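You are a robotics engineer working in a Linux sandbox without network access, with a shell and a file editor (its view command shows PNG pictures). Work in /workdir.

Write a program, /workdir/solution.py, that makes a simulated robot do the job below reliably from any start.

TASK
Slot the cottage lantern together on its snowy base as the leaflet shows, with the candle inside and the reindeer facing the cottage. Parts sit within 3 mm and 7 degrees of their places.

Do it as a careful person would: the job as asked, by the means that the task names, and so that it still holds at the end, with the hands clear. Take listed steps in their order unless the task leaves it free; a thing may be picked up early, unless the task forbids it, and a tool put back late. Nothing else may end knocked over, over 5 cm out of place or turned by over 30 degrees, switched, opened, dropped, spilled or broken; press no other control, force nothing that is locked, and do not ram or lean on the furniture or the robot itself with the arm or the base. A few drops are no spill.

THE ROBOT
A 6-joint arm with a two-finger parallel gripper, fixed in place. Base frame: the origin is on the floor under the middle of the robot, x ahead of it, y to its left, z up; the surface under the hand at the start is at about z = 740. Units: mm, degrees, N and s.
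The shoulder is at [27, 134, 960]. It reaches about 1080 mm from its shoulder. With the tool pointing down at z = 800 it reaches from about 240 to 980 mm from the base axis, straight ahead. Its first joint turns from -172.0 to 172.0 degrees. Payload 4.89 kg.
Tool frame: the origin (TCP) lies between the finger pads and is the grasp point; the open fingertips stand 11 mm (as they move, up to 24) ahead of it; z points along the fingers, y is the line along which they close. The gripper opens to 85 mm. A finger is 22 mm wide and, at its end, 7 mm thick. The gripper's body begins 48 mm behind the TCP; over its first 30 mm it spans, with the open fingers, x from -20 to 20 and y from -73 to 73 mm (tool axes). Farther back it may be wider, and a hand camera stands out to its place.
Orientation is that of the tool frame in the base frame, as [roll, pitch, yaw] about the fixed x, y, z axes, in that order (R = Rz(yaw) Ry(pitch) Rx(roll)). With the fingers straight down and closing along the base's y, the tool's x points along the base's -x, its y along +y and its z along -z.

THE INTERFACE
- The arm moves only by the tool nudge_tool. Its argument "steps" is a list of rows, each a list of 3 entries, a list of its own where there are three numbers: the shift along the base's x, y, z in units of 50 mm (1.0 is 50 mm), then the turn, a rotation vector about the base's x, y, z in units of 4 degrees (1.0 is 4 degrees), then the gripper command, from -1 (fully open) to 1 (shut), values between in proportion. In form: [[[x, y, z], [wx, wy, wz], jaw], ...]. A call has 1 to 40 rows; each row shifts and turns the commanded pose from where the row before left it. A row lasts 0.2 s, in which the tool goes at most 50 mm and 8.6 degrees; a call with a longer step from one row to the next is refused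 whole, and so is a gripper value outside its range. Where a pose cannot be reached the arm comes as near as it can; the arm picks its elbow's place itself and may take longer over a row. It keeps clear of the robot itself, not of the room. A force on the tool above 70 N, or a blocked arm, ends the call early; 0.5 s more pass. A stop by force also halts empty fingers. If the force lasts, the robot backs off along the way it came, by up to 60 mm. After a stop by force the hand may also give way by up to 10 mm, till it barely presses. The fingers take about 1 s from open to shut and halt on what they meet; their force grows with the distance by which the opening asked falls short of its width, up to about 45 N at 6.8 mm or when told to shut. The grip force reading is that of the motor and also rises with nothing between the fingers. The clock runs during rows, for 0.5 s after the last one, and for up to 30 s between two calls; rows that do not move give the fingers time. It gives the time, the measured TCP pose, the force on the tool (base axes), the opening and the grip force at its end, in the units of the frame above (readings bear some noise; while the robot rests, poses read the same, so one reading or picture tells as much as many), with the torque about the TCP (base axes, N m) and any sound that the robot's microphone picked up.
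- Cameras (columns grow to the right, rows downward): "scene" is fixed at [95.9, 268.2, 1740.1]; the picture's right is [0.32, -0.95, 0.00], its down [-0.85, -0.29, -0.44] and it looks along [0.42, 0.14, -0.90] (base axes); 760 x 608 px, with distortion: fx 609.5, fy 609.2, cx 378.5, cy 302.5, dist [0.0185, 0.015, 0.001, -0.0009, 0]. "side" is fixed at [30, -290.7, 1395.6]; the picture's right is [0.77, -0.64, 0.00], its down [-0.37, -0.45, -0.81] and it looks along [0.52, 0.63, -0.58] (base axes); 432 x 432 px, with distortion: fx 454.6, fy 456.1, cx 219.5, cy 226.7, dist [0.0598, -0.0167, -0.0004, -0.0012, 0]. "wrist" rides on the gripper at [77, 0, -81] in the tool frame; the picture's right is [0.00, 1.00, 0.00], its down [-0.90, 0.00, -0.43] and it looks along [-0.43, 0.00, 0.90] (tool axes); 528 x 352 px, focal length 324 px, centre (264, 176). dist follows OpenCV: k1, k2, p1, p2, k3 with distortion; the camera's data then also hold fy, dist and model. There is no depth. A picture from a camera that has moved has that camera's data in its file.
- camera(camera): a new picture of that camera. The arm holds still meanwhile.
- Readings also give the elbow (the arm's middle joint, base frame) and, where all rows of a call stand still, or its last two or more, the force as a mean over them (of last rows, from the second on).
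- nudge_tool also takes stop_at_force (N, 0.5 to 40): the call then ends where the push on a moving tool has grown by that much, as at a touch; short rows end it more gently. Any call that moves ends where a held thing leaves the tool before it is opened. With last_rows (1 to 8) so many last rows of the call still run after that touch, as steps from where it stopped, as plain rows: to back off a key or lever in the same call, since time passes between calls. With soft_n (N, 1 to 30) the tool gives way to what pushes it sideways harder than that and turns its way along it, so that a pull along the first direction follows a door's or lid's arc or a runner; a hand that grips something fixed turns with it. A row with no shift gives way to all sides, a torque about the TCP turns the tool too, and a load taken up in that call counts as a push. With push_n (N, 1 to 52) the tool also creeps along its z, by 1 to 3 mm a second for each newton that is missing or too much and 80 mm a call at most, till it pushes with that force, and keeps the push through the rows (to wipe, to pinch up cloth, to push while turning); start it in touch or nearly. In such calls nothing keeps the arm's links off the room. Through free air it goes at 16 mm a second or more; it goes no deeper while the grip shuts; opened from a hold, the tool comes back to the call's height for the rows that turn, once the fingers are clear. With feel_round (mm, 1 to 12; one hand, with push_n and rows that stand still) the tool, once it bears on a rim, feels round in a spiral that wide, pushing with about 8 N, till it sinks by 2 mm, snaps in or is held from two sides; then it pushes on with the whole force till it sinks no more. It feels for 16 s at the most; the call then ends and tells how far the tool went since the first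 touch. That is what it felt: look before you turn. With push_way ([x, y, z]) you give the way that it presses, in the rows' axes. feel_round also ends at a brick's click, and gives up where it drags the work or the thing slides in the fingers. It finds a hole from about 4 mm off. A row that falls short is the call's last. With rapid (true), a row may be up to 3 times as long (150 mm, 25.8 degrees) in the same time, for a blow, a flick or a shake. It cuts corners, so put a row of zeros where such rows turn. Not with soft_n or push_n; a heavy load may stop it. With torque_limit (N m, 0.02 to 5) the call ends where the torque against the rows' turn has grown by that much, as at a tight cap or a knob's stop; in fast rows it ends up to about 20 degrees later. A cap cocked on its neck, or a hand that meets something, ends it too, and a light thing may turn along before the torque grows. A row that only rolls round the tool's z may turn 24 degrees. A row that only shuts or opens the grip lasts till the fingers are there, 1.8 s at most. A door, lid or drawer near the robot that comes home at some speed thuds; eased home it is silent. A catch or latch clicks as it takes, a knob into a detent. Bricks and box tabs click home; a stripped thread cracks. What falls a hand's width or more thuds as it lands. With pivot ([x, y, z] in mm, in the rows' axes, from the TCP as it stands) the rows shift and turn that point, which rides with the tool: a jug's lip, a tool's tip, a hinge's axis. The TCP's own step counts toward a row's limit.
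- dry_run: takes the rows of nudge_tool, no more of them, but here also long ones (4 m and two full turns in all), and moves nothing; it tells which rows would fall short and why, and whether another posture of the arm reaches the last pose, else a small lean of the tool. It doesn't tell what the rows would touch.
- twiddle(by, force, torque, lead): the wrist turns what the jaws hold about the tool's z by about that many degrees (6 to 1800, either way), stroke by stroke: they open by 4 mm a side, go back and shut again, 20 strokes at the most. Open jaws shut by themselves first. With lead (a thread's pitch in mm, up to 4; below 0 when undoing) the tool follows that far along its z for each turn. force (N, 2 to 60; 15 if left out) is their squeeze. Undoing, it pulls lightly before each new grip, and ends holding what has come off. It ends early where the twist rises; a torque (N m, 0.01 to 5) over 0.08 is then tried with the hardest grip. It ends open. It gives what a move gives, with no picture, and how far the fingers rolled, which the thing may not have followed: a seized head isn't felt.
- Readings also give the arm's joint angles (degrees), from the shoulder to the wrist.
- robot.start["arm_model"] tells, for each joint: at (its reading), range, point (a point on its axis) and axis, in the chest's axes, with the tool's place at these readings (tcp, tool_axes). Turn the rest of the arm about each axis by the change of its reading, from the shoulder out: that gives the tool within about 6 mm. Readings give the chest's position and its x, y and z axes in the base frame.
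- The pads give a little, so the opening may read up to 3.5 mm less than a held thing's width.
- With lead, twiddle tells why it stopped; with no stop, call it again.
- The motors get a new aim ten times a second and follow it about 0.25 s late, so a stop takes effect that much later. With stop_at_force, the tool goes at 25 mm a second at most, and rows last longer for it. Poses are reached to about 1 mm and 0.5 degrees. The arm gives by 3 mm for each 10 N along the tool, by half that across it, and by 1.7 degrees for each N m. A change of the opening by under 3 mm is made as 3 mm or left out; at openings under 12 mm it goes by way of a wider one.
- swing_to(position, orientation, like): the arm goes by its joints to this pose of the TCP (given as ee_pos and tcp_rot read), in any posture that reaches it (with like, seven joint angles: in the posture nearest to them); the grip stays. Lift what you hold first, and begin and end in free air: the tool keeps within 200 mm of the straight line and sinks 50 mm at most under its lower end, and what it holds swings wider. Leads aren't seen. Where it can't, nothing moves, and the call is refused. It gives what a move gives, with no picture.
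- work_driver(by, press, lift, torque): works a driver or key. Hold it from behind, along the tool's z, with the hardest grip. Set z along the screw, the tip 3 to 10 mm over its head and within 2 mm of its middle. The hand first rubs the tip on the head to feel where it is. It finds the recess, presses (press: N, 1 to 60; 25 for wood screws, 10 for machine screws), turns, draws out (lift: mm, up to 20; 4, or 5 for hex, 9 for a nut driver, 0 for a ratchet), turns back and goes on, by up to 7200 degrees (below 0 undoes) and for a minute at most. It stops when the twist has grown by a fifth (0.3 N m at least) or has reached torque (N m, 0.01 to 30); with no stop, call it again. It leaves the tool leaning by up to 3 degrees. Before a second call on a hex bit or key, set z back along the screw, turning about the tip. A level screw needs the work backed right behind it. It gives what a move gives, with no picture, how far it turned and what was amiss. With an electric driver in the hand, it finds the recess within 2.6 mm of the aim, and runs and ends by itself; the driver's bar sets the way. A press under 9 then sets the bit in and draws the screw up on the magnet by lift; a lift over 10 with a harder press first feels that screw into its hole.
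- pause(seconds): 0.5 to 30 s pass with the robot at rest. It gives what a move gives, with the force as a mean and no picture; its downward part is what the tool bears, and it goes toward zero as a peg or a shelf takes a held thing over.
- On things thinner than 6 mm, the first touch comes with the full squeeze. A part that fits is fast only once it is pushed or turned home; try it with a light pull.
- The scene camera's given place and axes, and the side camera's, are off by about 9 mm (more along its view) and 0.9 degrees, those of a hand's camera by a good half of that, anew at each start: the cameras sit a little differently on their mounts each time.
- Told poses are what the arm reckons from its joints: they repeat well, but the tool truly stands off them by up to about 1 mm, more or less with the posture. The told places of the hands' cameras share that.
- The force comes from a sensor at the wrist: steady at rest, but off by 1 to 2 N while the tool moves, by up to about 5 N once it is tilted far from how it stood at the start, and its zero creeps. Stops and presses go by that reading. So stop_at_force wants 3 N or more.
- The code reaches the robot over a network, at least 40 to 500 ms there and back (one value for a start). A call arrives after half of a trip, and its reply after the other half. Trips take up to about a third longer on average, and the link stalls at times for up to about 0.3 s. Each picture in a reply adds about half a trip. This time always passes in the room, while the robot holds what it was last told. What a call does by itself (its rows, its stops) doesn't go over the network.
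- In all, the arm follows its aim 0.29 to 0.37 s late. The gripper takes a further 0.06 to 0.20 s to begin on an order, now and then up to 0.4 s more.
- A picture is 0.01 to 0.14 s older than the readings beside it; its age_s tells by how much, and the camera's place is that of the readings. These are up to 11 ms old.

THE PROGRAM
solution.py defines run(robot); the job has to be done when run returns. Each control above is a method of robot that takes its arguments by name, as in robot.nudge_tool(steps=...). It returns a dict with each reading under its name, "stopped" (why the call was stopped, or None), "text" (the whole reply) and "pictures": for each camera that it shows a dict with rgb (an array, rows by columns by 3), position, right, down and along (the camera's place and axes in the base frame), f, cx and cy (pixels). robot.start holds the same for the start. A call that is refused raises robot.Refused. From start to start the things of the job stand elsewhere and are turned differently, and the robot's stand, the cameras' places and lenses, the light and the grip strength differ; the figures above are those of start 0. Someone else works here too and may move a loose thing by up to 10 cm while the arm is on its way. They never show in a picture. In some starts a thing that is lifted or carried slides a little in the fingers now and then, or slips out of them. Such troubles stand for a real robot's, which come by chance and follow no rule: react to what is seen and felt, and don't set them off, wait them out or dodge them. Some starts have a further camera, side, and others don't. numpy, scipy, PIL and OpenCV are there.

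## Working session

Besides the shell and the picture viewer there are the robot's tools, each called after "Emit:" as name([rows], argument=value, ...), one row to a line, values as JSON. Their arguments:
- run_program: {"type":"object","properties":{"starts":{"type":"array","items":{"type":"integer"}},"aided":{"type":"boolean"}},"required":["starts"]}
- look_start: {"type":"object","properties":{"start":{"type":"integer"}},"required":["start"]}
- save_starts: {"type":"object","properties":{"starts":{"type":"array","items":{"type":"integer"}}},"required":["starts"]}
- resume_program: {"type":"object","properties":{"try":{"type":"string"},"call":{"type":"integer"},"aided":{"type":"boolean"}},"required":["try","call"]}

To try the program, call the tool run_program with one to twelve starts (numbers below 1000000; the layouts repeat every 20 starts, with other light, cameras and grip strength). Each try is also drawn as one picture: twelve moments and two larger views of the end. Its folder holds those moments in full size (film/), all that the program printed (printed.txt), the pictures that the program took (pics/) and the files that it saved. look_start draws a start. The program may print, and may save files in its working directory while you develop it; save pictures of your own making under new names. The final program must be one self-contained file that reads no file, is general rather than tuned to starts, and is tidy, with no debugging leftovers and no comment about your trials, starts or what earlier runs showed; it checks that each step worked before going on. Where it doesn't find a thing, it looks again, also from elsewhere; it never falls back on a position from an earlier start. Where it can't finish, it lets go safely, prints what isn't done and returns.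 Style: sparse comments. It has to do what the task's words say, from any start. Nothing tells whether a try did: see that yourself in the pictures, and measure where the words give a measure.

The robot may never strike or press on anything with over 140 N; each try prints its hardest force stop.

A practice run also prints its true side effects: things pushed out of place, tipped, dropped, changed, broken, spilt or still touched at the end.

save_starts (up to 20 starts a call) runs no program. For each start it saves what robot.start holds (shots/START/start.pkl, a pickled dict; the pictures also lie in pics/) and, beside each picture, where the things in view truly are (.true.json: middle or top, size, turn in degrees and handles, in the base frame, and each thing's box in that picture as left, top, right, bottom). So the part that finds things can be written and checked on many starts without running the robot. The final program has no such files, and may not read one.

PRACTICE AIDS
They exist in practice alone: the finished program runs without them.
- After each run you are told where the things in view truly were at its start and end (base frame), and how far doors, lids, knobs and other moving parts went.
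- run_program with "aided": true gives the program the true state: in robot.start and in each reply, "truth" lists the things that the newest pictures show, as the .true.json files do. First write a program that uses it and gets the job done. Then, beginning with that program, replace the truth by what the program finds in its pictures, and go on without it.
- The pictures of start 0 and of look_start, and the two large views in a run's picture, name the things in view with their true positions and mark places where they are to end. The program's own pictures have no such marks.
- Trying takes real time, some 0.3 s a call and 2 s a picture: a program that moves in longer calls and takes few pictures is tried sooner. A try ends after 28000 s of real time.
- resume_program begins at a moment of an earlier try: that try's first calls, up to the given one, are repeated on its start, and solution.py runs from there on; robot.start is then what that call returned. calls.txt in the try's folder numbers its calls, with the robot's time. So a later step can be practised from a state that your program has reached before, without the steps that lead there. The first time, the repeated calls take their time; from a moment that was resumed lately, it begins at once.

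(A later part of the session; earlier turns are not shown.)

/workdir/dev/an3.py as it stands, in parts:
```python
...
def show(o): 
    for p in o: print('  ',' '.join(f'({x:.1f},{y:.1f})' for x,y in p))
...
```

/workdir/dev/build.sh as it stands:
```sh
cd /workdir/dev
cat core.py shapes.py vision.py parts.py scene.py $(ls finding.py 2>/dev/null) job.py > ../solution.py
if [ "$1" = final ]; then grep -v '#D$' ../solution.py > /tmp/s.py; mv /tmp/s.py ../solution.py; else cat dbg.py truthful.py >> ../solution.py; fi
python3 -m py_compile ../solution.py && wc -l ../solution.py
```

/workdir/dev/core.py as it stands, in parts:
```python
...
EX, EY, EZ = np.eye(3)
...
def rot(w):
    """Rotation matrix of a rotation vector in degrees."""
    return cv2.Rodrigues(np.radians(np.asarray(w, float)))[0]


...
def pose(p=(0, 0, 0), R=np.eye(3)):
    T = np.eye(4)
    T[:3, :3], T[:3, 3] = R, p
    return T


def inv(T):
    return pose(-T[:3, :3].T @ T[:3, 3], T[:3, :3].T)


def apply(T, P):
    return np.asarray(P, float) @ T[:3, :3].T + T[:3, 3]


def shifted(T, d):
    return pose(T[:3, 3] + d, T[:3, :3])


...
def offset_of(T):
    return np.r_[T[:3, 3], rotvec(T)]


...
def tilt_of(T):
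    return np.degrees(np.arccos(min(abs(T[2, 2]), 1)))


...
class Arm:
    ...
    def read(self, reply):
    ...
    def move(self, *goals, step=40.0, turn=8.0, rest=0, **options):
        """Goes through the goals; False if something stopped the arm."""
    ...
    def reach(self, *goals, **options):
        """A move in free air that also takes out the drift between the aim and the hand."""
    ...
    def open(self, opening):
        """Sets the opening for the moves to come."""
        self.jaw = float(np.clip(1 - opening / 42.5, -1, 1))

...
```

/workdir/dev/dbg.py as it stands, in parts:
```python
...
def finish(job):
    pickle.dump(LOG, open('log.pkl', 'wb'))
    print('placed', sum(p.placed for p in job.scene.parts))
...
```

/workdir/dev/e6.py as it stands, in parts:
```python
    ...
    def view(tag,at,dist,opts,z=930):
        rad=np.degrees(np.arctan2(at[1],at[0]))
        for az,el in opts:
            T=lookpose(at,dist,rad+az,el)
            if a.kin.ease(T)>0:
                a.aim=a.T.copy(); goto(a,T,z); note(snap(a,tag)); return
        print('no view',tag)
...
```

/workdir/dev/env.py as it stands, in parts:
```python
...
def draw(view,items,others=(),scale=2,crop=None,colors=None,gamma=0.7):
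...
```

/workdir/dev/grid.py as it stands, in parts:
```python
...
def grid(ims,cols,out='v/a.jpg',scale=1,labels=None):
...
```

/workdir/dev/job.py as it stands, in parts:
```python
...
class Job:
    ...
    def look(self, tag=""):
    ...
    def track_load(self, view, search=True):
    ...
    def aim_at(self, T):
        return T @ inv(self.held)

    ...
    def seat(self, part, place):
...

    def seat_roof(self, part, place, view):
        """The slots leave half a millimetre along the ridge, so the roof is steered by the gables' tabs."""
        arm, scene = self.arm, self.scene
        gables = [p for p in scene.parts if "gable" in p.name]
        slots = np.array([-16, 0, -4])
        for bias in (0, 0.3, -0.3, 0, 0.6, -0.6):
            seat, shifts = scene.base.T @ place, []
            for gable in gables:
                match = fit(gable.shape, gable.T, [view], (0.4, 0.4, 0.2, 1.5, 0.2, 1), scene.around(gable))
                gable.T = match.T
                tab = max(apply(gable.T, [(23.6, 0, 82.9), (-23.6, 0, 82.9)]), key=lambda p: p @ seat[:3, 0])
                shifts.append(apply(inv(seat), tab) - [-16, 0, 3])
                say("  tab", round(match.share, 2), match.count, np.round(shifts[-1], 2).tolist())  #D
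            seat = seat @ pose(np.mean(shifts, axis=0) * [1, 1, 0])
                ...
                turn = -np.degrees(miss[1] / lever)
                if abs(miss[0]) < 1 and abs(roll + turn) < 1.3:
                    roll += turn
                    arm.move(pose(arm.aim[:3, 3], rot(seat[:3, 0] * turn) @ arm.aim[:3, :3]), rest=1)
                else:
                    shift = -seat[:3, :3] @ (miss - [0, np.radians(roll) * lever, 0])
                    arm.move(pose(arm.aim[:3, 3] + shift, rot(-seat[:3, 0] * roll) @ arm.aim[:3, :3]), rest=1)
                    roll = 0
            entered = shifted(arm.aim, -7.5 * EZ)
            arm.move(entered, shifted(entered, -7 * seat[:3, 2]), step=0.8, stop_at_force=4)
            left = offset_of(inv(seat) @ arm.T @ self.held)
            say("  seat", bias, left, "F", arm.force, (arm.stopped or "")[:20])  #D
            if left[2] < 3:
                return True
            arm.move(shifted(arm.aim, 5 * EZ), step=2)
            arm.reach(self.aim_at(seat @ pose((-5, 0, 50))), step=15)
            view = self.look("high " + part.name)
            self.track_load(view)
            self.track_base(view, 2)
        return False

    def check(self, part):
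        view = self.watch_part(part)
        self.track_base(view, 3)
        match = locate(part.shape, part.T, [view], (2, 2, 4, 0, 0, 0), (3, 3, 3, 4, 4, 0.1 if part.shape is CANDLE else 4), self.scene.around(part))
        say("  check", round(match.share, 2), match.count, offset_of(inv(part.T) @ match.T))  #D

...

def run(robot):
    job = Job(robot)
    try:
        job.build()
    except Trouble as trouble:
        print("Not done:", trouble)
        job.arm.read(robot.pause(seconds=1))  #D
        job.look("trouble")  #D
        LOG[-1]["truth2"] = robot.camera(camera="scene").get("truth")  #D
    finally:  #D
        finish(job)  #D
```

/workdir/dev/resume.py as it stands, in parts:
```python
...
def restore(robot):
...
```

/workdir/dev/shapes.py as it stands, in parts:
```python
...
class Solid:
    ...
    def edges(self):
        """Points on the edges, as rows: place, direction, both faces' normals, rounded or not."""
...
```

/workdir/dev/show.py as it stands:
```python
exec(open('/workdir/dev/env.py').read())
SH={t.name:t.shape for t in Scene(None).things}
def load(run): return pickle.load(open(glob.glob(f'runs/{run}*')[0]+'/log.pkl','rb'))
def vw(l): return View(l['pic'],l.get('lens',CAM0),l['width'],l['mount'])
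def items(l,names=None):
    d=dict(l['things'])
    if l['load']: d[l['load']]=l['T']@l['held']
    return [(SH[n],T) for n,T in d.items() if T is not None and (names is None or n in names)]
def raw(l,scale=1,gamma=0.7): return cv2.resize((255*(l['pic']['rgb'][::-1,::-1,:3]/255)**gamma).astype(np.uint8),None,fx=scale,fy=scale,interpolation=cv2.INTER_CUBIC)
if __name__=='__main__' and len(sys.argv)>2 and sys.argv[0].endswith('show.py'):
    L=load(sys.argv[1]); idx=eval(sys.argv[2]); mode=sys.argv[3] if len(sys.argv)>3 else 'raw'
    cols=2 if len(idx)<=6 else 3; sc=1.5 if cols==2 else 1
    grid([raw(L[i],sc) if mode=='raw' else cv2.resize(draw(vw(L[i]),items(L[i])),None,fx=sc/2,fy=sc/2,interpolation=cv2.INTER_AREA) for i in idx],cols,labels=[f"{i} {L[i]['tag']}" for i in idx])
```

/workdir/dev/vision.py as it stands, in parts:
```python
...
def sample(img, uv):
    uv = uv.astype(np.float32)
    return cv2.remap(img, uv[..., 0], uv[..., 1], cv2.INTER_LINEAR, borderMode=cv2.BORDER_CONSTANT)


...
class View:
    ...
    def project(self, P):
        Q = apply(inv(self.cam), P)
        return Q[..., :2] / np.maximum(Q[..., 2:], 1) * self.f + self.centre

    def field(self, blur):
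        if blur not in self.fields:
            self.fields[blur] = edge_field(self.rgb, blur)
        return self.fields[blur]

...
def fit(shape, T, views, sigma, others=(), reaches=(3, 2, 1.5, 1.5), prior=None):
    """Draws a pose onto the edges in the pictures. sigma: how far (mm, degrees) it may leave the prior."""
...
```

```bash
cd /workdir; python3 - <<'EOF'
exec(open('/workdir/dev/show.py').read())
L=load('012_start2'); M=load('012_start4')
print([(i,l['tag']) for i,l in enumerate(M) if 'low chim' in l['tag']][:3])
i=[i for i,l in enumerate(M) if 'low chim' in l['tag']][0]
grid([raw(L[44],2)[:,100:956],draw(vw(L[44]),items(L[44]))[:,100:956],raw(M[i],2)[:,100:956],draw(vw(M[i]),items(M[i]))[:,100:956]],2)
EOF
grep -A60 "^chimney" runs/012_start4/log.txt | grep "seat\|tab \|miss" | sed 's/stopped in row.*//; s/  */ /g' | cut -c1-100 | head -40
```

```text
[(52, 'low chimney roof'), (53, 'low chimney roof'), (54, 'low chimney roof')]
 tab 0.82 184 [-0.51, -32.17, -0.35]
 tab 0.75 181 [-0.48, 32.03, -0.28]
 miss 0.59 164 [-0.16, 0.15, 0.1] [0.54, 0.23, 0.21] 0
 miss 0.6 167 [-0.18, 0.17, 0.11] [0.55, 0.21, 0.2] -0.3942190712100987
 miss 0.63 165 [-0.14, 0.23, 0.11] [0.27, -1.03, -0.36] -0.7522697731294231
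 miss 0.57 164 [-0.12, 0.22, 0.13] [0.44, 0.07, -0.51] 0.989021446295553
 seat 0 [ 0.2 0.5 5.4 0.9 -0. -0.1] F [-1.1 0. 0. ] 
 tab 0.8 181 [-0.12, -32.13, -0.08]
 tab 0.72 180 [-0.29, 31.92, -0.13]
 miss 0.58 179 [-0.13, 0.26, 0.29] [0.64, -0.29, -0.31] 0
 miss 0.57 180 [-0.12, 0.28, 0.31] [0.62, -0.32, -0.32] 0.4933017977281989
 miss 0.55 179 [-0.08, -0.08, 0.25] [0.6, 0.07, -0.11] 1.0284346895132925
 seat 0.3 [ 0.4 0.8 5.9 1.2 0.1 -0.2] F [-1.2 -0.1 0.6] 
 tab 0.77 185 [-0.1, -32.26, -0.04]
 tab 0.65 185 [-0.22, 31.57, -0.05]
 miss 0.6 173 [-0.07, 0.62, 0.23] [0.5, 0.24, -0.16] 0
 miss 0.58 182 [-0.09, 0.47, 0.17] [0.82, -0.02, -0.07] -0.4051462063644746
 seat -0.3 [ 0.6 -0. 3.5 -0.5 -0.1 0. ] F [-1.6 0.8 0.4] 
 tab 0.81 190 [-0.03, -32.56, 0.04]
 tab 0.85 181 [-0.03, 31.31, 0.08]
 miss 0.54 184 [-0.25, 0.06, 0.06] [0.86, 0.0, 1.04] 0
 seat 0 [ 0.3 0.2 6.6 -0. -0.2 -0.2] F [-0.8 0.1 0.6] 
 tab 0.84 187 [0.12, -32.59, 0.16]
 tab 0.85 181 [0.07, 31.14, 0.19]
 miss 0.55 177 [-0.15, 0.06, 0.07] [0.64, 0.07, 0.31] 0
 seat 0.6 [-1.3 1.2 8.1 0.2 0.1 -0.1] F [-0.8 0.7 -0.4] 
 tab 0.77 187 [-0.28, -32.42, -0.07]
 tab 0.8 170 [-0.06, 31.28, 0.12]
 miss 0.57 167 [-0.08, 0.01, 0.06] [-0.24, 0.05, 0.08] 0
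 seat -0.6 [-0.3 -0.7 8.1 -0. 0.1 0.3] F [-0.6 0.9 0. ] 
```

View /workdir/v/a.jpg

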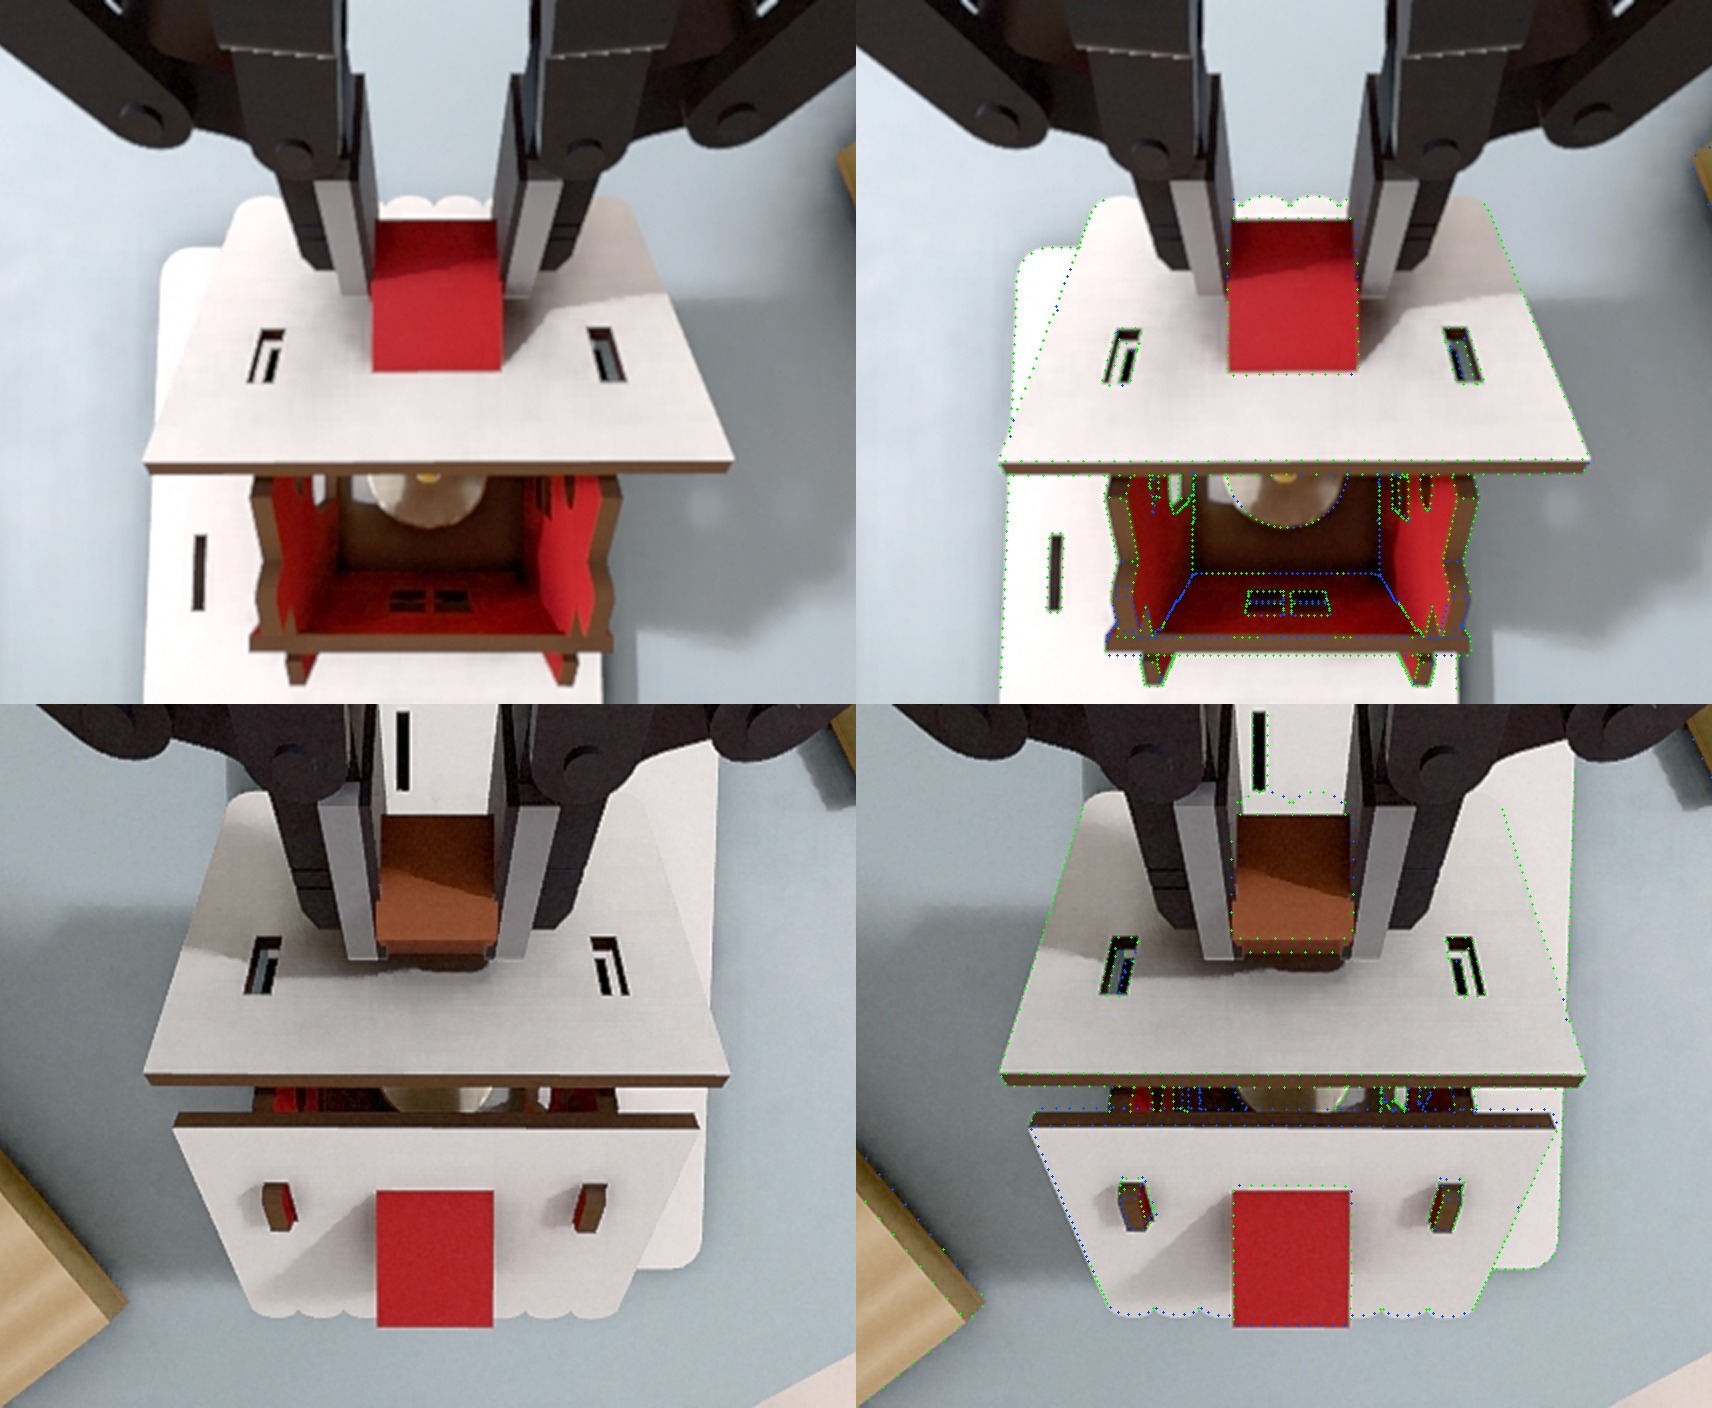

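```bash
cd /workdir; cat > dev/r1.py <<'EOF'
import re,glob,sys
num=lambda s:[float(x) for x in re.findall(r'-?\d+\.?\d*(?:e-?\d+)?',s)]
for f in sorted(glob.glob(f'runs/{sys.argv[1]}*/log.txt')):
    name='';tabs=[];out=[]
    for line in open(f):
        if re.match(r'[a-z]',line): name=line.strip()
        if 'roof' not in name: continue
        if line.startswith('  tab'): tabs.append(num(line)[2:])
        if line.startswith('  miss'): miss=num(line)
        if line.startswith('  seat'):
            s=num(line); y=sorted(t[1] for t in tabs[-2:])
            print(f[9:16],name[:4],'y %+.2f'%(s[0]+miss[6]),'seen %+.2f'%miss[3],'gap %+.2f'%(y[1]-y[0]-64),'x %+.1f'%miss[5],'roll %+.1f'%miss[8],'| left',*['%+.1f'%v for v in s[1:7]],'OK' if s[3]<4.5 else '')
EOF
python3 dev/r1.py 012
```

```text
start1/ dorm y +0.03 seen +0.08 gap +0.15 x +0.2 roll +0.0 | left +0.0 +0.2 +6.7 -0.1 -0.2 -0.1 
start1/ dorm y +0.14 seen +0.41 gap +0.04 x -0.5 roll +0.9 | left -2.0 +0.6 +9.1 +0.8 -0.2 -0.1 
start1/ dorm y -0.21 seen +0.27 gap -0.03 x +0.4 roll +0.8 | left +1.0 +0.7 +0.9 +0.7 -0.2 -0.1 OK
start1/ chim y -0.07 seen +0.08 gap +0.02 x +0.2 roll +0.0 | left +1.1 +0.0 +0.5 -0.1 -0.2 -0.1 OK
start10 dorm y +0.14 seen -0.14 gap +0.11 x +0.5 roll +0.0 | left +0.2 +0.5 +6.3 -0.0 +0.5 -0.0 
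start10 dorm y +0.06 seen +0.11 gap +0.28 x +0.0 roll +0.5 | left -0.2 +0.6 +6.4 +0.3 +0.2 +0.2 
start10 dorm y -0.33 seen -0.00 gap +0.16 x +0.4 roll +1.1 | left +0.2 +0.3 +6.0 +0.9 +0.3 -0.1 
start10 dorm y +0.10 seen -0.17 gap +0.30 x +0.5 roll -1.2 | left +0.3 +0.2 +1.4 -1.1 +0.2 +0.3 OK
start10 chim y +0.07 seen +0.04 gap +0.17 x +0.5 roll +0.0 | left +0.6 -1.7 +0.2 +0.0 -0.0 +0.1 OK
start11 chim y +0.01 seen -0.08 gap +0.27 x -0.1 roll +0.0 | left +0.4 -0.3 +0.6 -0.2 -0.1 -0.1 OK
start12 dorm y +0.56 seen +0.15 gap +0.63 x +0.6 roll +0.1 | left +0.1 +0.7 +0.7 -0.2 -0.2 -0.2 OK
start12 chim y -0.05 seen -0.15 gap +0.30 x +0.4 roll +0.0 | left +0.3 -0.0 +6.3 -0.1 +0.3 +0.3 
start12 chim y +0.27 seen +0.23 gap +0.28 x +0.6 roll +0.0 | left +0.5 +1.4 +0.7 -0.1 -0.0 -0.1 OK
start13 dorm y -0.06 seen -0.10 gap +0.16 x +0.2 roll -0.4 | left -0.2 -0.0 +5.7 -0.6 +0.6 +0.1 
start13 dorm y +0.17 seen +0.16 gap +0.32 x -0.1 roll +0.7 | left -1.6 +0.5 +7.9 +0.3 +0.3 -0.2 
start13 dorm y -0.45 seen +0.36 gap +0.27 x +0.7 roll +1.0 | left +0.5 -0.2 +4.7 +0.5 +0.2 +0.1 
start13 dorm y +0.12 seen +0.32 gap +0.46 x +0.8 roll +0.9 | left +0.2 +0.1 +6.7 +0.7 +0.1 -0.0 
start13 dorm y +0.46 seen +0.18 gap +0.31 x +0.1 roll +0.8 | left +0.5 +0.7 +0.6 +0.6 -0.3 -0.3 OK
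start13 chim y -0.11 seen -0.13 gap +0.20 x +0.8 roll -1.1 | left -2.0 +0.4 +8.8 -0.7 -0.1 +0.1 
start13 chim y +0.45 seen -0.03 gap +0.28 x +0.2 roll -0.7 | left +1.0 +0.4 +1.1 -0.5 +0.2 +0.1 OK
start2/ dorm y -0.03 seen -0.03 gap +0.24 x +0.3 roll -0.5 | left +0.2 -0.3 +6.4 -0.5 -0.1 +0.1 
start2/ dorm y +0.46 seen -0.10 gap +0.24 x +0.9 roll +0.0 | left +0.0 +0.1 +6.6 +0.1 +0.2 +0.0 
start2/ dorm y -0.32 seen +0.17 gap -0.01 x +0.3 roll +0.7 | left +0.3 -0.5 +5.6 +0.4 +0.1 -0.1 
start2/ dorm y +0.16 seen +0.00 gap +0.14 x +0.9 roll +0.0 | left -0.2 -0.4 +6.4 +0.2 +0.1 -0.0 
start2/ dorm y +0.68 seen -0.03 gap +0.14 x +0.6 roll +0.3 | left +0.4 -0.0 +7.7 -0.1 +0.3 -0.0 
start2/ dorm y -0.66 seen +0.31 gap -0.09 x +0.3 roll +0.8 | left +0.5 -0.9 +5.7 +0.5 +0.4 -0.0 
start3/ dorm y -0.08 seen -0.03 gap +0.26 x -0.4 roll -1.1 | left +0.8 -0.6 +1.6 -1.3 +0.3 +0.1 OK
start3/ chim y -0.17 seen +0.20 gap -0.12 x +0.8 roll +0.9 | left +0.1 +0.1 +6.0 +0.7 -0.1 +0.1 
start3/ chim y +0.31 seen +0.19 gap -0.01 x +0.2 roll -1.0 | left +0.4 +0.7 +1.2 -0.9 +0.0 +0.0 OK
start4/ dorm y -0.05 seen -0.23 gap +0.26 x +0.1 roll +0.9 | left +0.5 -0.0 +1.6 +0.9 +0.1 +0.0 OK
start4/ chim y +0.07 seen +0.22 gap +0.20 x +0.4 roll +1.0 | left +0.2 +0.5 +5.4 +0.9 -0.0 -0.1 
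start4/ chim y +0.37 seen -0.08 gap +0.05 x +0.6 roll +1.0 | left +0.4 +0.8 +5.9 +1.2 +0.1 -0.2 
start4/ chim y -0.32 seen +0.47 gap -0.17 x +0.8 roll -0.4 | left +0.6 -0.0 +3.5 -0.5 -0.1 +0.0 OK
start4/ chim y +0.00 seen +0.06 gap -0.13 x +0.9 roll +0.0 | left +0.3 +0.2 +6.6 -0.0 -0.2 -0.2 
start4/ chim y +0.67 seen +0.06 gap -0.27 x +0.6 roll +0.0 | left -1.3 +1.2 +8.1 +0.2 +0.1 -0.1 
start4/ chim y -0.55 seen +0.01 gap -0.30 x -0.2 roll +0.0 | left -0.3 -0.7 +8.1 -0.0 +0.1 +0.3 
start9/ dorm y +0.12 seen -0.06 gap +0.22 x +0.0 roll -0.8 | left +0.3 +0.0 +5.5 -1.0 -0.0 -0.1 
start9/ dorm y +0.28 seen +0.10 gap +0.29 x +0.4 roll +0.0 | left -0.1 +0.3 +6.6 -0.1 -0.0 -0.1 
start9/ dorm y -0.30 seen +0.30 gap +0.60 x -0.3 roll +0.8 | left -0.9 -0.5 +7.4 +0.9 +0.0 -0.0 
start9/ dorm y -0.13 seen +0.25 gap +0.60 x -0.3 roll +0.7 | left +0.2 -0.1 +5.4 +0.7 -0.0 -0.1 
start9/ dorm y +0.56 seen +0.16 gap +0.23 x -0.8 roll -0.4 | left +0.0 +0.1 +0.3 -0.6 -0.1 +0.3 OK
start9/ chim y +0.01 seen -0.26 gap +0.00 x +0.8 roll -0.6 | left +0.8 -0.3 +6.0 -0.7 -0.1 -0.0 
start9/ chim y +0.36 seen -0.14 gap -0.04 x -0.0 roll +0.0 | left +0.7 +0.9 +0.6 +0.1 -0.0 +0.0 OK
```

```bash
cd /workdir; python3 - <<'EOF'
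s=open('/workdir/dev/job.py').read()
a=s.index('    def seat_roof'); b=s.index('    def check')
f=s[a:b].replace("(0, 0.3, -0.3, 0, 0.6, -0.6)","(0, 0.3, -0.3, 0.6, -0.6, 0.9, -0.9, 0, 0.3, -0.3)")
a=f.index('            entered = '); b=f.index('            arm.reach(self.aim_at(seat @ pose((-5, 0, 50)))')
f=f[:a]+'''            top = arm.aim.copy(); z0 = offset_of(inv(seat) @ arm.T @ self.held)[2]
            res = []
            arm.move(top, rest=2); f0 = arm.force.copy()
            for depth in (5, 6.5, 8, 9.5, 11):
                arm.move(shifted(top, -depth * EZ), step=0.8, rest=3)
                o = offset_of(inv(seat) @ arm.T @ self.held); F = (arm.force - f0) @ seat[:3, :3]
                res.append('z%.1f y%+.1f F[%.0f %.0f %.0f]' % (o[2], o[1], *F))
                if o[2] < 4.2: break
            print('b%+.1f' % (bias + miss[1]), 'gap%+.1f' % (abs(shifts[0][1] - shifts[1][1]) - 64), 'x%+.1f' % miss[0], ' | '.join(res))
            arm.move(top, step=1.5)
'''+f[b:]
open('/workdir/dev/x3.py','w').write('class J2(Job):\n'+f+'''
def run(robot):
    job=restore(robot); job.__class__=J2
    part=job.load; v=job.look('high'); job.track_load(v)
    job.seat_roof(part,part.place,v); finish(job)
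''')
EOF
python3 dev/resume.py 012_start2 42 dev/x3.py
```

```text
1059 ../solution.py
resume at call 138 /workdir/runs/012_start2
```

Emit:
resume_program(try="012_start2", call=138, aided=true)

```text
start 2: the program ran to its end; ended at 478 s after 131 calls; force stops 0; side effects: cottage dormer roof is still touched; picture: runs/013_start2/film.png
truly, at the start (base frame, mm): snowy base middle [570.0, 295.0, 748.0], turned -9.0 degrees; battery candle middle [711.0, -37.0, 758.0], turned -100.0 degrees; door gable middle [634.0, 585.0, 796.0], turned -79.0 degrees; window gable middle [610.0, 713.0, 796.0], turned -79.0 degrees; side wall middle [559.0, 703.0, 772.0], turned -79.0 degrees; side wall middle [582.0, 576.0, 772.0], turned -79.0 degrees; dormer roof middle [442.0, 703.0, 766.0], turned 83.0 degrees; chimney roof middle [413.0, 547.0, 766.0], turned -4.0 degrees; tabbed fir half middle [630.0, 96.0, 787.0], turned -94.0 degrees; pointed fir half middle [624.0, 8.0, 789.0], turned -94.0 degrees; reindeer middle [618.0, -77.0, 783.0], turned -94.0 degrees; picket fence middle [558.0, 63.0, 764.0], turned -94.0 degrees; picket fence middle [551.0, -37.0, 764.0], turned -94.0 degrees; garden board middle [554.0, 13.0, 747.0], turned -94.0 degrees
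truly, at the end (base frame, mm): snowy base middle [570.0, 295.0, 748.0], turned -9.0 degrees; battery candle middle [542.0, 317.0, 770.0], turned 162.0 degrees; door gable middle [536.0, 286.0, 797.0], turned -9.0 degrees; window gable middle [547.0, 350.0, 797.0], turned -9.0 degrees; side wall middle [579.0, 312.0, 785.0], turned 81.0 degrees; side wall middle [504.0, 324.0, 785.0], turned 81.0 degrees; dormer roof middle [476.0, 328.0, 874.0], turned -9.0 degrees; chimney roof middle [412.0, 547.0, 766.0], turned -3.0 degrees; tabbed fir half middle [630.0, 96.0, 787.0], turned -94.0 degrees; pointed fir half middle [624.0, 8.0, 789.0], turned -94.0 degrees; reindeer middle [618.0, -77.0, 783.0], turned -94.0 degrees; picket fence middle [558.0, 63.0, 764.0], turned -94.0 degrees; picket fence middle [551.0, -37.0, 764.0], turned -94.0 degrees; wall board middle [540.0, 634.0, 747.0], turned -79.0 degrees; garden board middle [554.0, 13.0, 747.0], turned -94.0 degrees; cottage lantern leaflet middle [864.0, 320.0, 873.0], turned -83.0 degrees
b-0.1 gap+0.2 x+0.3 z7.2 y-0.3 F[-1 -1 -1] | z5.9 y-0.4 F[-1 -0 -1] | z5.4 y-0.6 F[-3 -0 1] | z4.4 y-0.6 F[-3 -1 0] | z3.4 y+0.0 F[-5 -1 1]
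b+0.2 gap+0.2 x+0.3 z7.4 y+0.2 F[0 1 0] | z6.9 y+0.2 F[-2 1 2] | z6.4 y-0.1 F[-3 0 3] | z4.9 y-0.0 F[-4 0 5] | z4.3 y-0.1 F[-4 1 5]
b-0.1 gap+0.1 x+0.5 z6.9 y-0.3 F[0 -0 -0] | z5.9 y-0.6 F[1 -0 -1] | z4.6 y-0.4 F[-2 -1 -0] | z3.5 y-0.3 F[-1 -1 -0]
b+0.6 gap+0.0 x+0.1 z8.2 y+0.3 F[-1 -1 2] | z7.7 y+0.2 F[-2 -1 4] | z7.2 y-0.2 F[-2 -1 8] | z6.0 y-0.6 F[-2 -0 8] | z4.5 y-0.1 F[-2 -0 7]
b-0.7 gap+0.3 x+0.6 z8.4 y-0.8 F[-2 -0 2] | z8.2 y-0.7 F[-3 -0 4] | z7.3 y-0.3 F[-4 -0 6] | z7.1 y-0.3 F[-4 -0 7] | z6.8 y-0.2 F[-5 -0 11]
b+0.9 gap+0.2 x+0.2 z8.4 y+0.6 F[-2 -0 4] | z8.3 y+0.5 F[-3 0 7] | z8.2 y+0.9 F[-4 -0 9] | z7.6 y+0.2 F[-4 -0 13] | z7.2 y+0.5 F[-5 -1 15]
b-0.8 gap+0.2 x+0.3 z7.0 y-0.6 F[-0 -0 0] | z6.1 y-0.7 F[-1 0 0] | z5.0 y-0.8 F[-2 0 1] | z3.8 y-0.6 F[-4 0 2]
b+0.1 gap+0.3 x+0.2 z7.0 y-0.2 F[-0 0 -0] | z6.5 y-0.0 F[-1 1 -0] | z5.9 y-0.3 F[-3 1 3] | z3.9 y-0.4 F[-3 1 2]
b+0.2 gap+0.3 x-0.1 z7.4 y+0.1 F[-1 0 0] | z6.1 y+0.1 F[-1 0 0] | z5.3 y+0.1 F[-2 0 0] | z4.2 y+0.1 F[-3 0 1] | z3.0 y-0.0 F[-6 0 2]
b-0.2 gap+0.2 x-0.2 z7.6 y-0.4 F[-0 0 -1] | z5.8 y-0.3 F[-1 1 -1] | z5.5 y-0.5 F[-3 1 2] | z3.8 y-0.6 F[-4 1 1]
placed 5
```

```bash
cd /workdir; python3 - <<'EOF'
exec(open('/workdir/dev/show.py').read())
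ims=[];lab=[]
for run,idx in (('012_start1',[24,30,65,77]),('012_start11',[59,60]),('012_start8',[30,31]),('012_start12',[79]),('012_start6',[26])):
    L=load(run)
    for i in idx:
        ims.append(raw(L[i],2,0.6)[:,400:656]); lab.append(f"{i} {L[i]['tag']}")
grid(ims,5,labels=lab)
EOF
```

```text
(no output)
```

View /workdir/v/a.jpg

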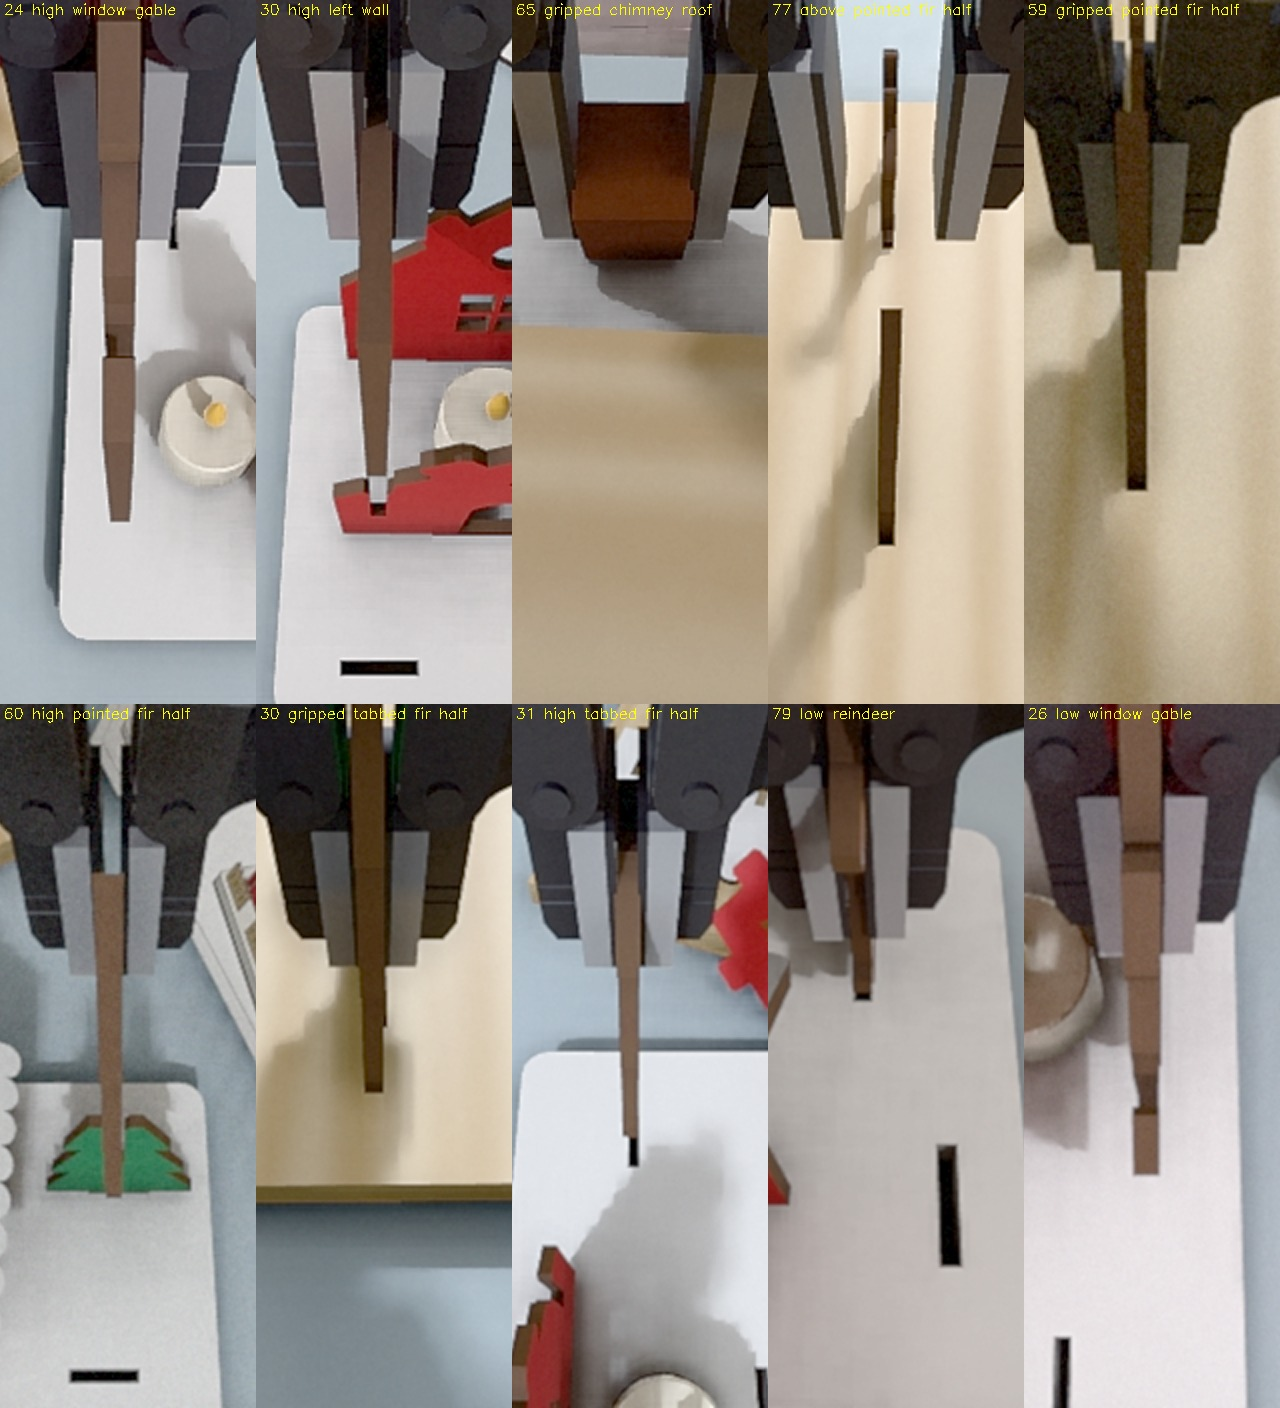

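```bash
cd /workdir; grep -A6 "^candle" runs/012_start9/log.txt | cut -c1-150; cat > dev/s1.py <<'EOF'
exec(open('/workdir/dev/show.py').read())
def turn_about(T, point, w):
    return pose(point, rot(w)) @ pose(-point) @ T
def respond(view, blur, uv, n):
    return (sample(view.field(blur), uv) * np.c_[n[:, 0] ** 2 - n[:, 1] ** 2, 2 * n[:, 0] * n[:, 1]]).sum(-1)
def slid(shape, T, view, pads, turn):
    """A plate seen edge-on: the slide, and the turn about the pads, that best explain its ends and corners."""
    best = (-np.inf, T)
    for slide in np.arange(0, 40, 2.0):
        P, n = view.edges(shape, shifted(T, -slide * EZ), ())
        across = np.flatnonzero(np.abs(n[:, 1]) > 0.9)
        if len(across) < 1: break
        v = view.project(apply(shifted(T, -slide * EZ), P[across]))[:, 1]
        weight = np.full(len(P), 2.0 / len(P))
        weight[across] = 0.08
        for end in (v < v.min() + 2, v > v.max() - 2):
            weight[across[end]] = 0.6 / end.sum()
        moves = [(slide + d, a) for d in (-1, -0.5, 0, 0.5) for a in np.arange(-turn, turn + 0.1, 1.0)]
        poses = [turn_about(shifted(T, -d * EZ), pads, a * T[:3, 1]) for d, a in moves]
        scores = respond(view, 1.0, view.project(np.array([apply(S, P) for S in poses])), n) @ weight
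        scores -= [0.15 * min(1, max(0, abs(d) - 1) / 1.5) + 0.004 * abs(d) + 0.02 * abs(a) for d, a in moves]
        if scores.max() > best[0]: best = (scores.max(), poses[scores.argmax()], moves[scores.argmax()])
    return best
bad=0;N=0;errs=[];lat={}
for d in sorted(glob.glob('runs/012*')):
    L=pickle.load(open(d+'/log.pkl','rb')); ref={}
    for i,l in enumerate(L):
        n=l['load']
        if not n or 'roof' in n or 'fence' in n or n=='candle' or l['tag'].startswith('blocked') or l['tag']=='trouble': continue
        if l['tag'].startswith('gripped'): ref[n]=l['held']; continue
        v=vw(l); T=l['T']@ref[n]; c=apply(T,SH[n].middle); key='wall' if 'wall' in n else n
        t=min([t for t in l['truth'] if key in t['name']],key=lambda t:np.linalg.norm(t['centre']-c))
        m=fit(SH[n],T,[v],(0.01,1.5,0.01,1,0.01,1),(),(5,3,2))
        pads=apply(l['T'],[0,0,5])
        sc,S,mv=slid(SH[n],m.T,v,pads,6 if 'pointed' in n else 0)
        m=fit(SH[n],S,[v],(0.01,1.5,0.01,1,0.01,1),(),(3,2,1.5))
        e=t['centre']-apply(m.T,SH[n].middle); N+=1; errs.append(e[2])
        tip=apply(inv(v.tool)@m.T,[0,0,-11])[1]; lat.setdefault(d,[]).append('%s%+.1f'%(n[0],tip))
        if abs(e[2])>1.6 or abs(tilt_of(m.T)-t['tilt'])>1.5: print(d[5:],i,l['tag'],'true',round(c[2]-t['centre'][2],1),t['tilt'],'est',mv,round(sc,2),round(tilt_of(m.T),1))
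print(N,np.median(errs),np.std(errs))
for d in lat: print(d[9:],*lat[d][1::2])
EOF
python3 dev/s1.py
```

```text
candle
#9 45s candle   sight 0.92 98 [ 0.5  0.7 -0.2  0.1 -0.2 -0. ]
#10 48s above candle   near 0.45 217 [ 0.1  0.  -0.1  0.1 -0.2 -0. ] tilts 0 0
  grip 0.0 force [-0.5 -0.1  0.4] err [ 0.3  0.   0.5 -0.2 -0.   0.1]
TROUBLE missed
#11 53s trouble 
door gable
012_start1 24 high window gable true 3.8 0 est (np.float64(5.5), np.float64(0.0)) 1.38 0.2
012_start1 30 high left wall true 7.6 1 est (np.float64(1.0), np.float64(0.0)) 0.73 0.2
012_start1 31 low left wall true 7.1 1 est (np.float64(14.5), np.float64(0.0)) 0.66 0.1
012_start1 66 low tabbed fir half true 4.3 0 est (np.float64(-1.0), np.float64(0.0)) 0.92 0.0
012_start1 80 low reindeer true -0.2 0 est (np.float64(2.0), np.float64(0.0)) 1.02 1.2
012_start10 24 high window gable true -0.2 0 est (np.float64(1.5), np.float64(0.0)) 2.13 0.6
012_start10 25 low window gable true -0.4 0 est (np.float64(1.5), np.float64(0.0)) 2.05 0.6
012_start10 86 low reindeer true -0.6 0 est (np.float64(4.5), np.float64(0.0)) 0.92 0.2
012_start11 60 high pointed fir half true 7.3 4 est (np.float64(0.5), np.float64(-2.0)) 1.3 1.7
012_start11 61 low pointed fir half true 7.3 4 est (np.float64(9.0), np.float64(-3.0)) 1.21 2.7
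012_start12 78 high reindeer true -0.4 0 est (np.float64(3.5), np.float64(0.0)) 1.15 0.2
012_start12 79 low reindeer true -0.7 0 est (np.float64(4.5), np.float64(0.0)) 0.78 0.2
012_start3 18 high door gable true -1.0 0 est (np.float64(1.5), np.float64(0.0)) 1.45 0.3
012_start3 24 high window gable true -1.0 0 est (np.float64(1.5), np.float64(0.0)) 1.58 0.2
012_start3 25 low window gable true -0.6 0 est (np.float64(1.5), np.float64(0.0)) 1.59 0.3
012_start3 31 low left wall true -1.1 0 est (np.float64(1.0), np.float64(0.0)) 0.93 0.2
012_start3 37 low right wall true -0.8 0 est (np.float64(1.0), np.float64(0.0)) 1.09 0.5
012_start3 77 high reindeer true 1.2 2 est (np.float64(3.5), np.float64(0.0)) 0.68 0.3
012_start3 78 low reindeer true 0.7 2 est (np.float64(5.0), np.float64(0.0)) 0.62 0.1
012_start8 43 high reindeer true -1.0 0 est (np.float64(2.5), np.float64(0.0)) 1.35 0.2
012_start8 44 low reindeer true -0.6 0 est (np.float64(5.0), np.float64(0.0)) 1.01 0.2
012_start9 35 low right wall true 0.2 1 est (np.float64(9.0), np.float64(0.0)) 0.9 0.5
012_start9 82 low reindeer true -0.1 0 est (np.float64(3.5), np.float64(0.0)) 0.9 0.5
120 0.6579573732907988 1.8774391732028366
start1 d-0.5 w-0.2 l-0.3 r-0.2 t-0.2 p-0.1 r+1.2
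start10 d-1.0 w-1.0 l-0.5 r-0.5 t-0.7 p-0.2 r-0.3
start11 d+0.0 w-0.0 r+0.2 t+0.0 p+0.1
start12 d-0.9 w-0.6 l-0.5 r-0.5 t+0.7 p-0.5 r-0.3
start13 d-0.0 w-0.5 l-0.0 r-0.1 t-0.2
start2 d+0.2 w+0.2 l-0.1 r-0.1
start3 d+0.4 w-0.5 l-0.4 r-0.5 t-0.6 p-0.1 r-0.2
start4 d+0.8 w+1.0 l+0.5 r+0.7
start6 d-0.6 w-0.6
start7 d+0.4
start8 w-0.5 t-0.3 p-0.2 r-0.0
start9 d+0.3 w+0.0 l-0.1 r-0.1 t-0.7 p+0.0 r-0.1
```

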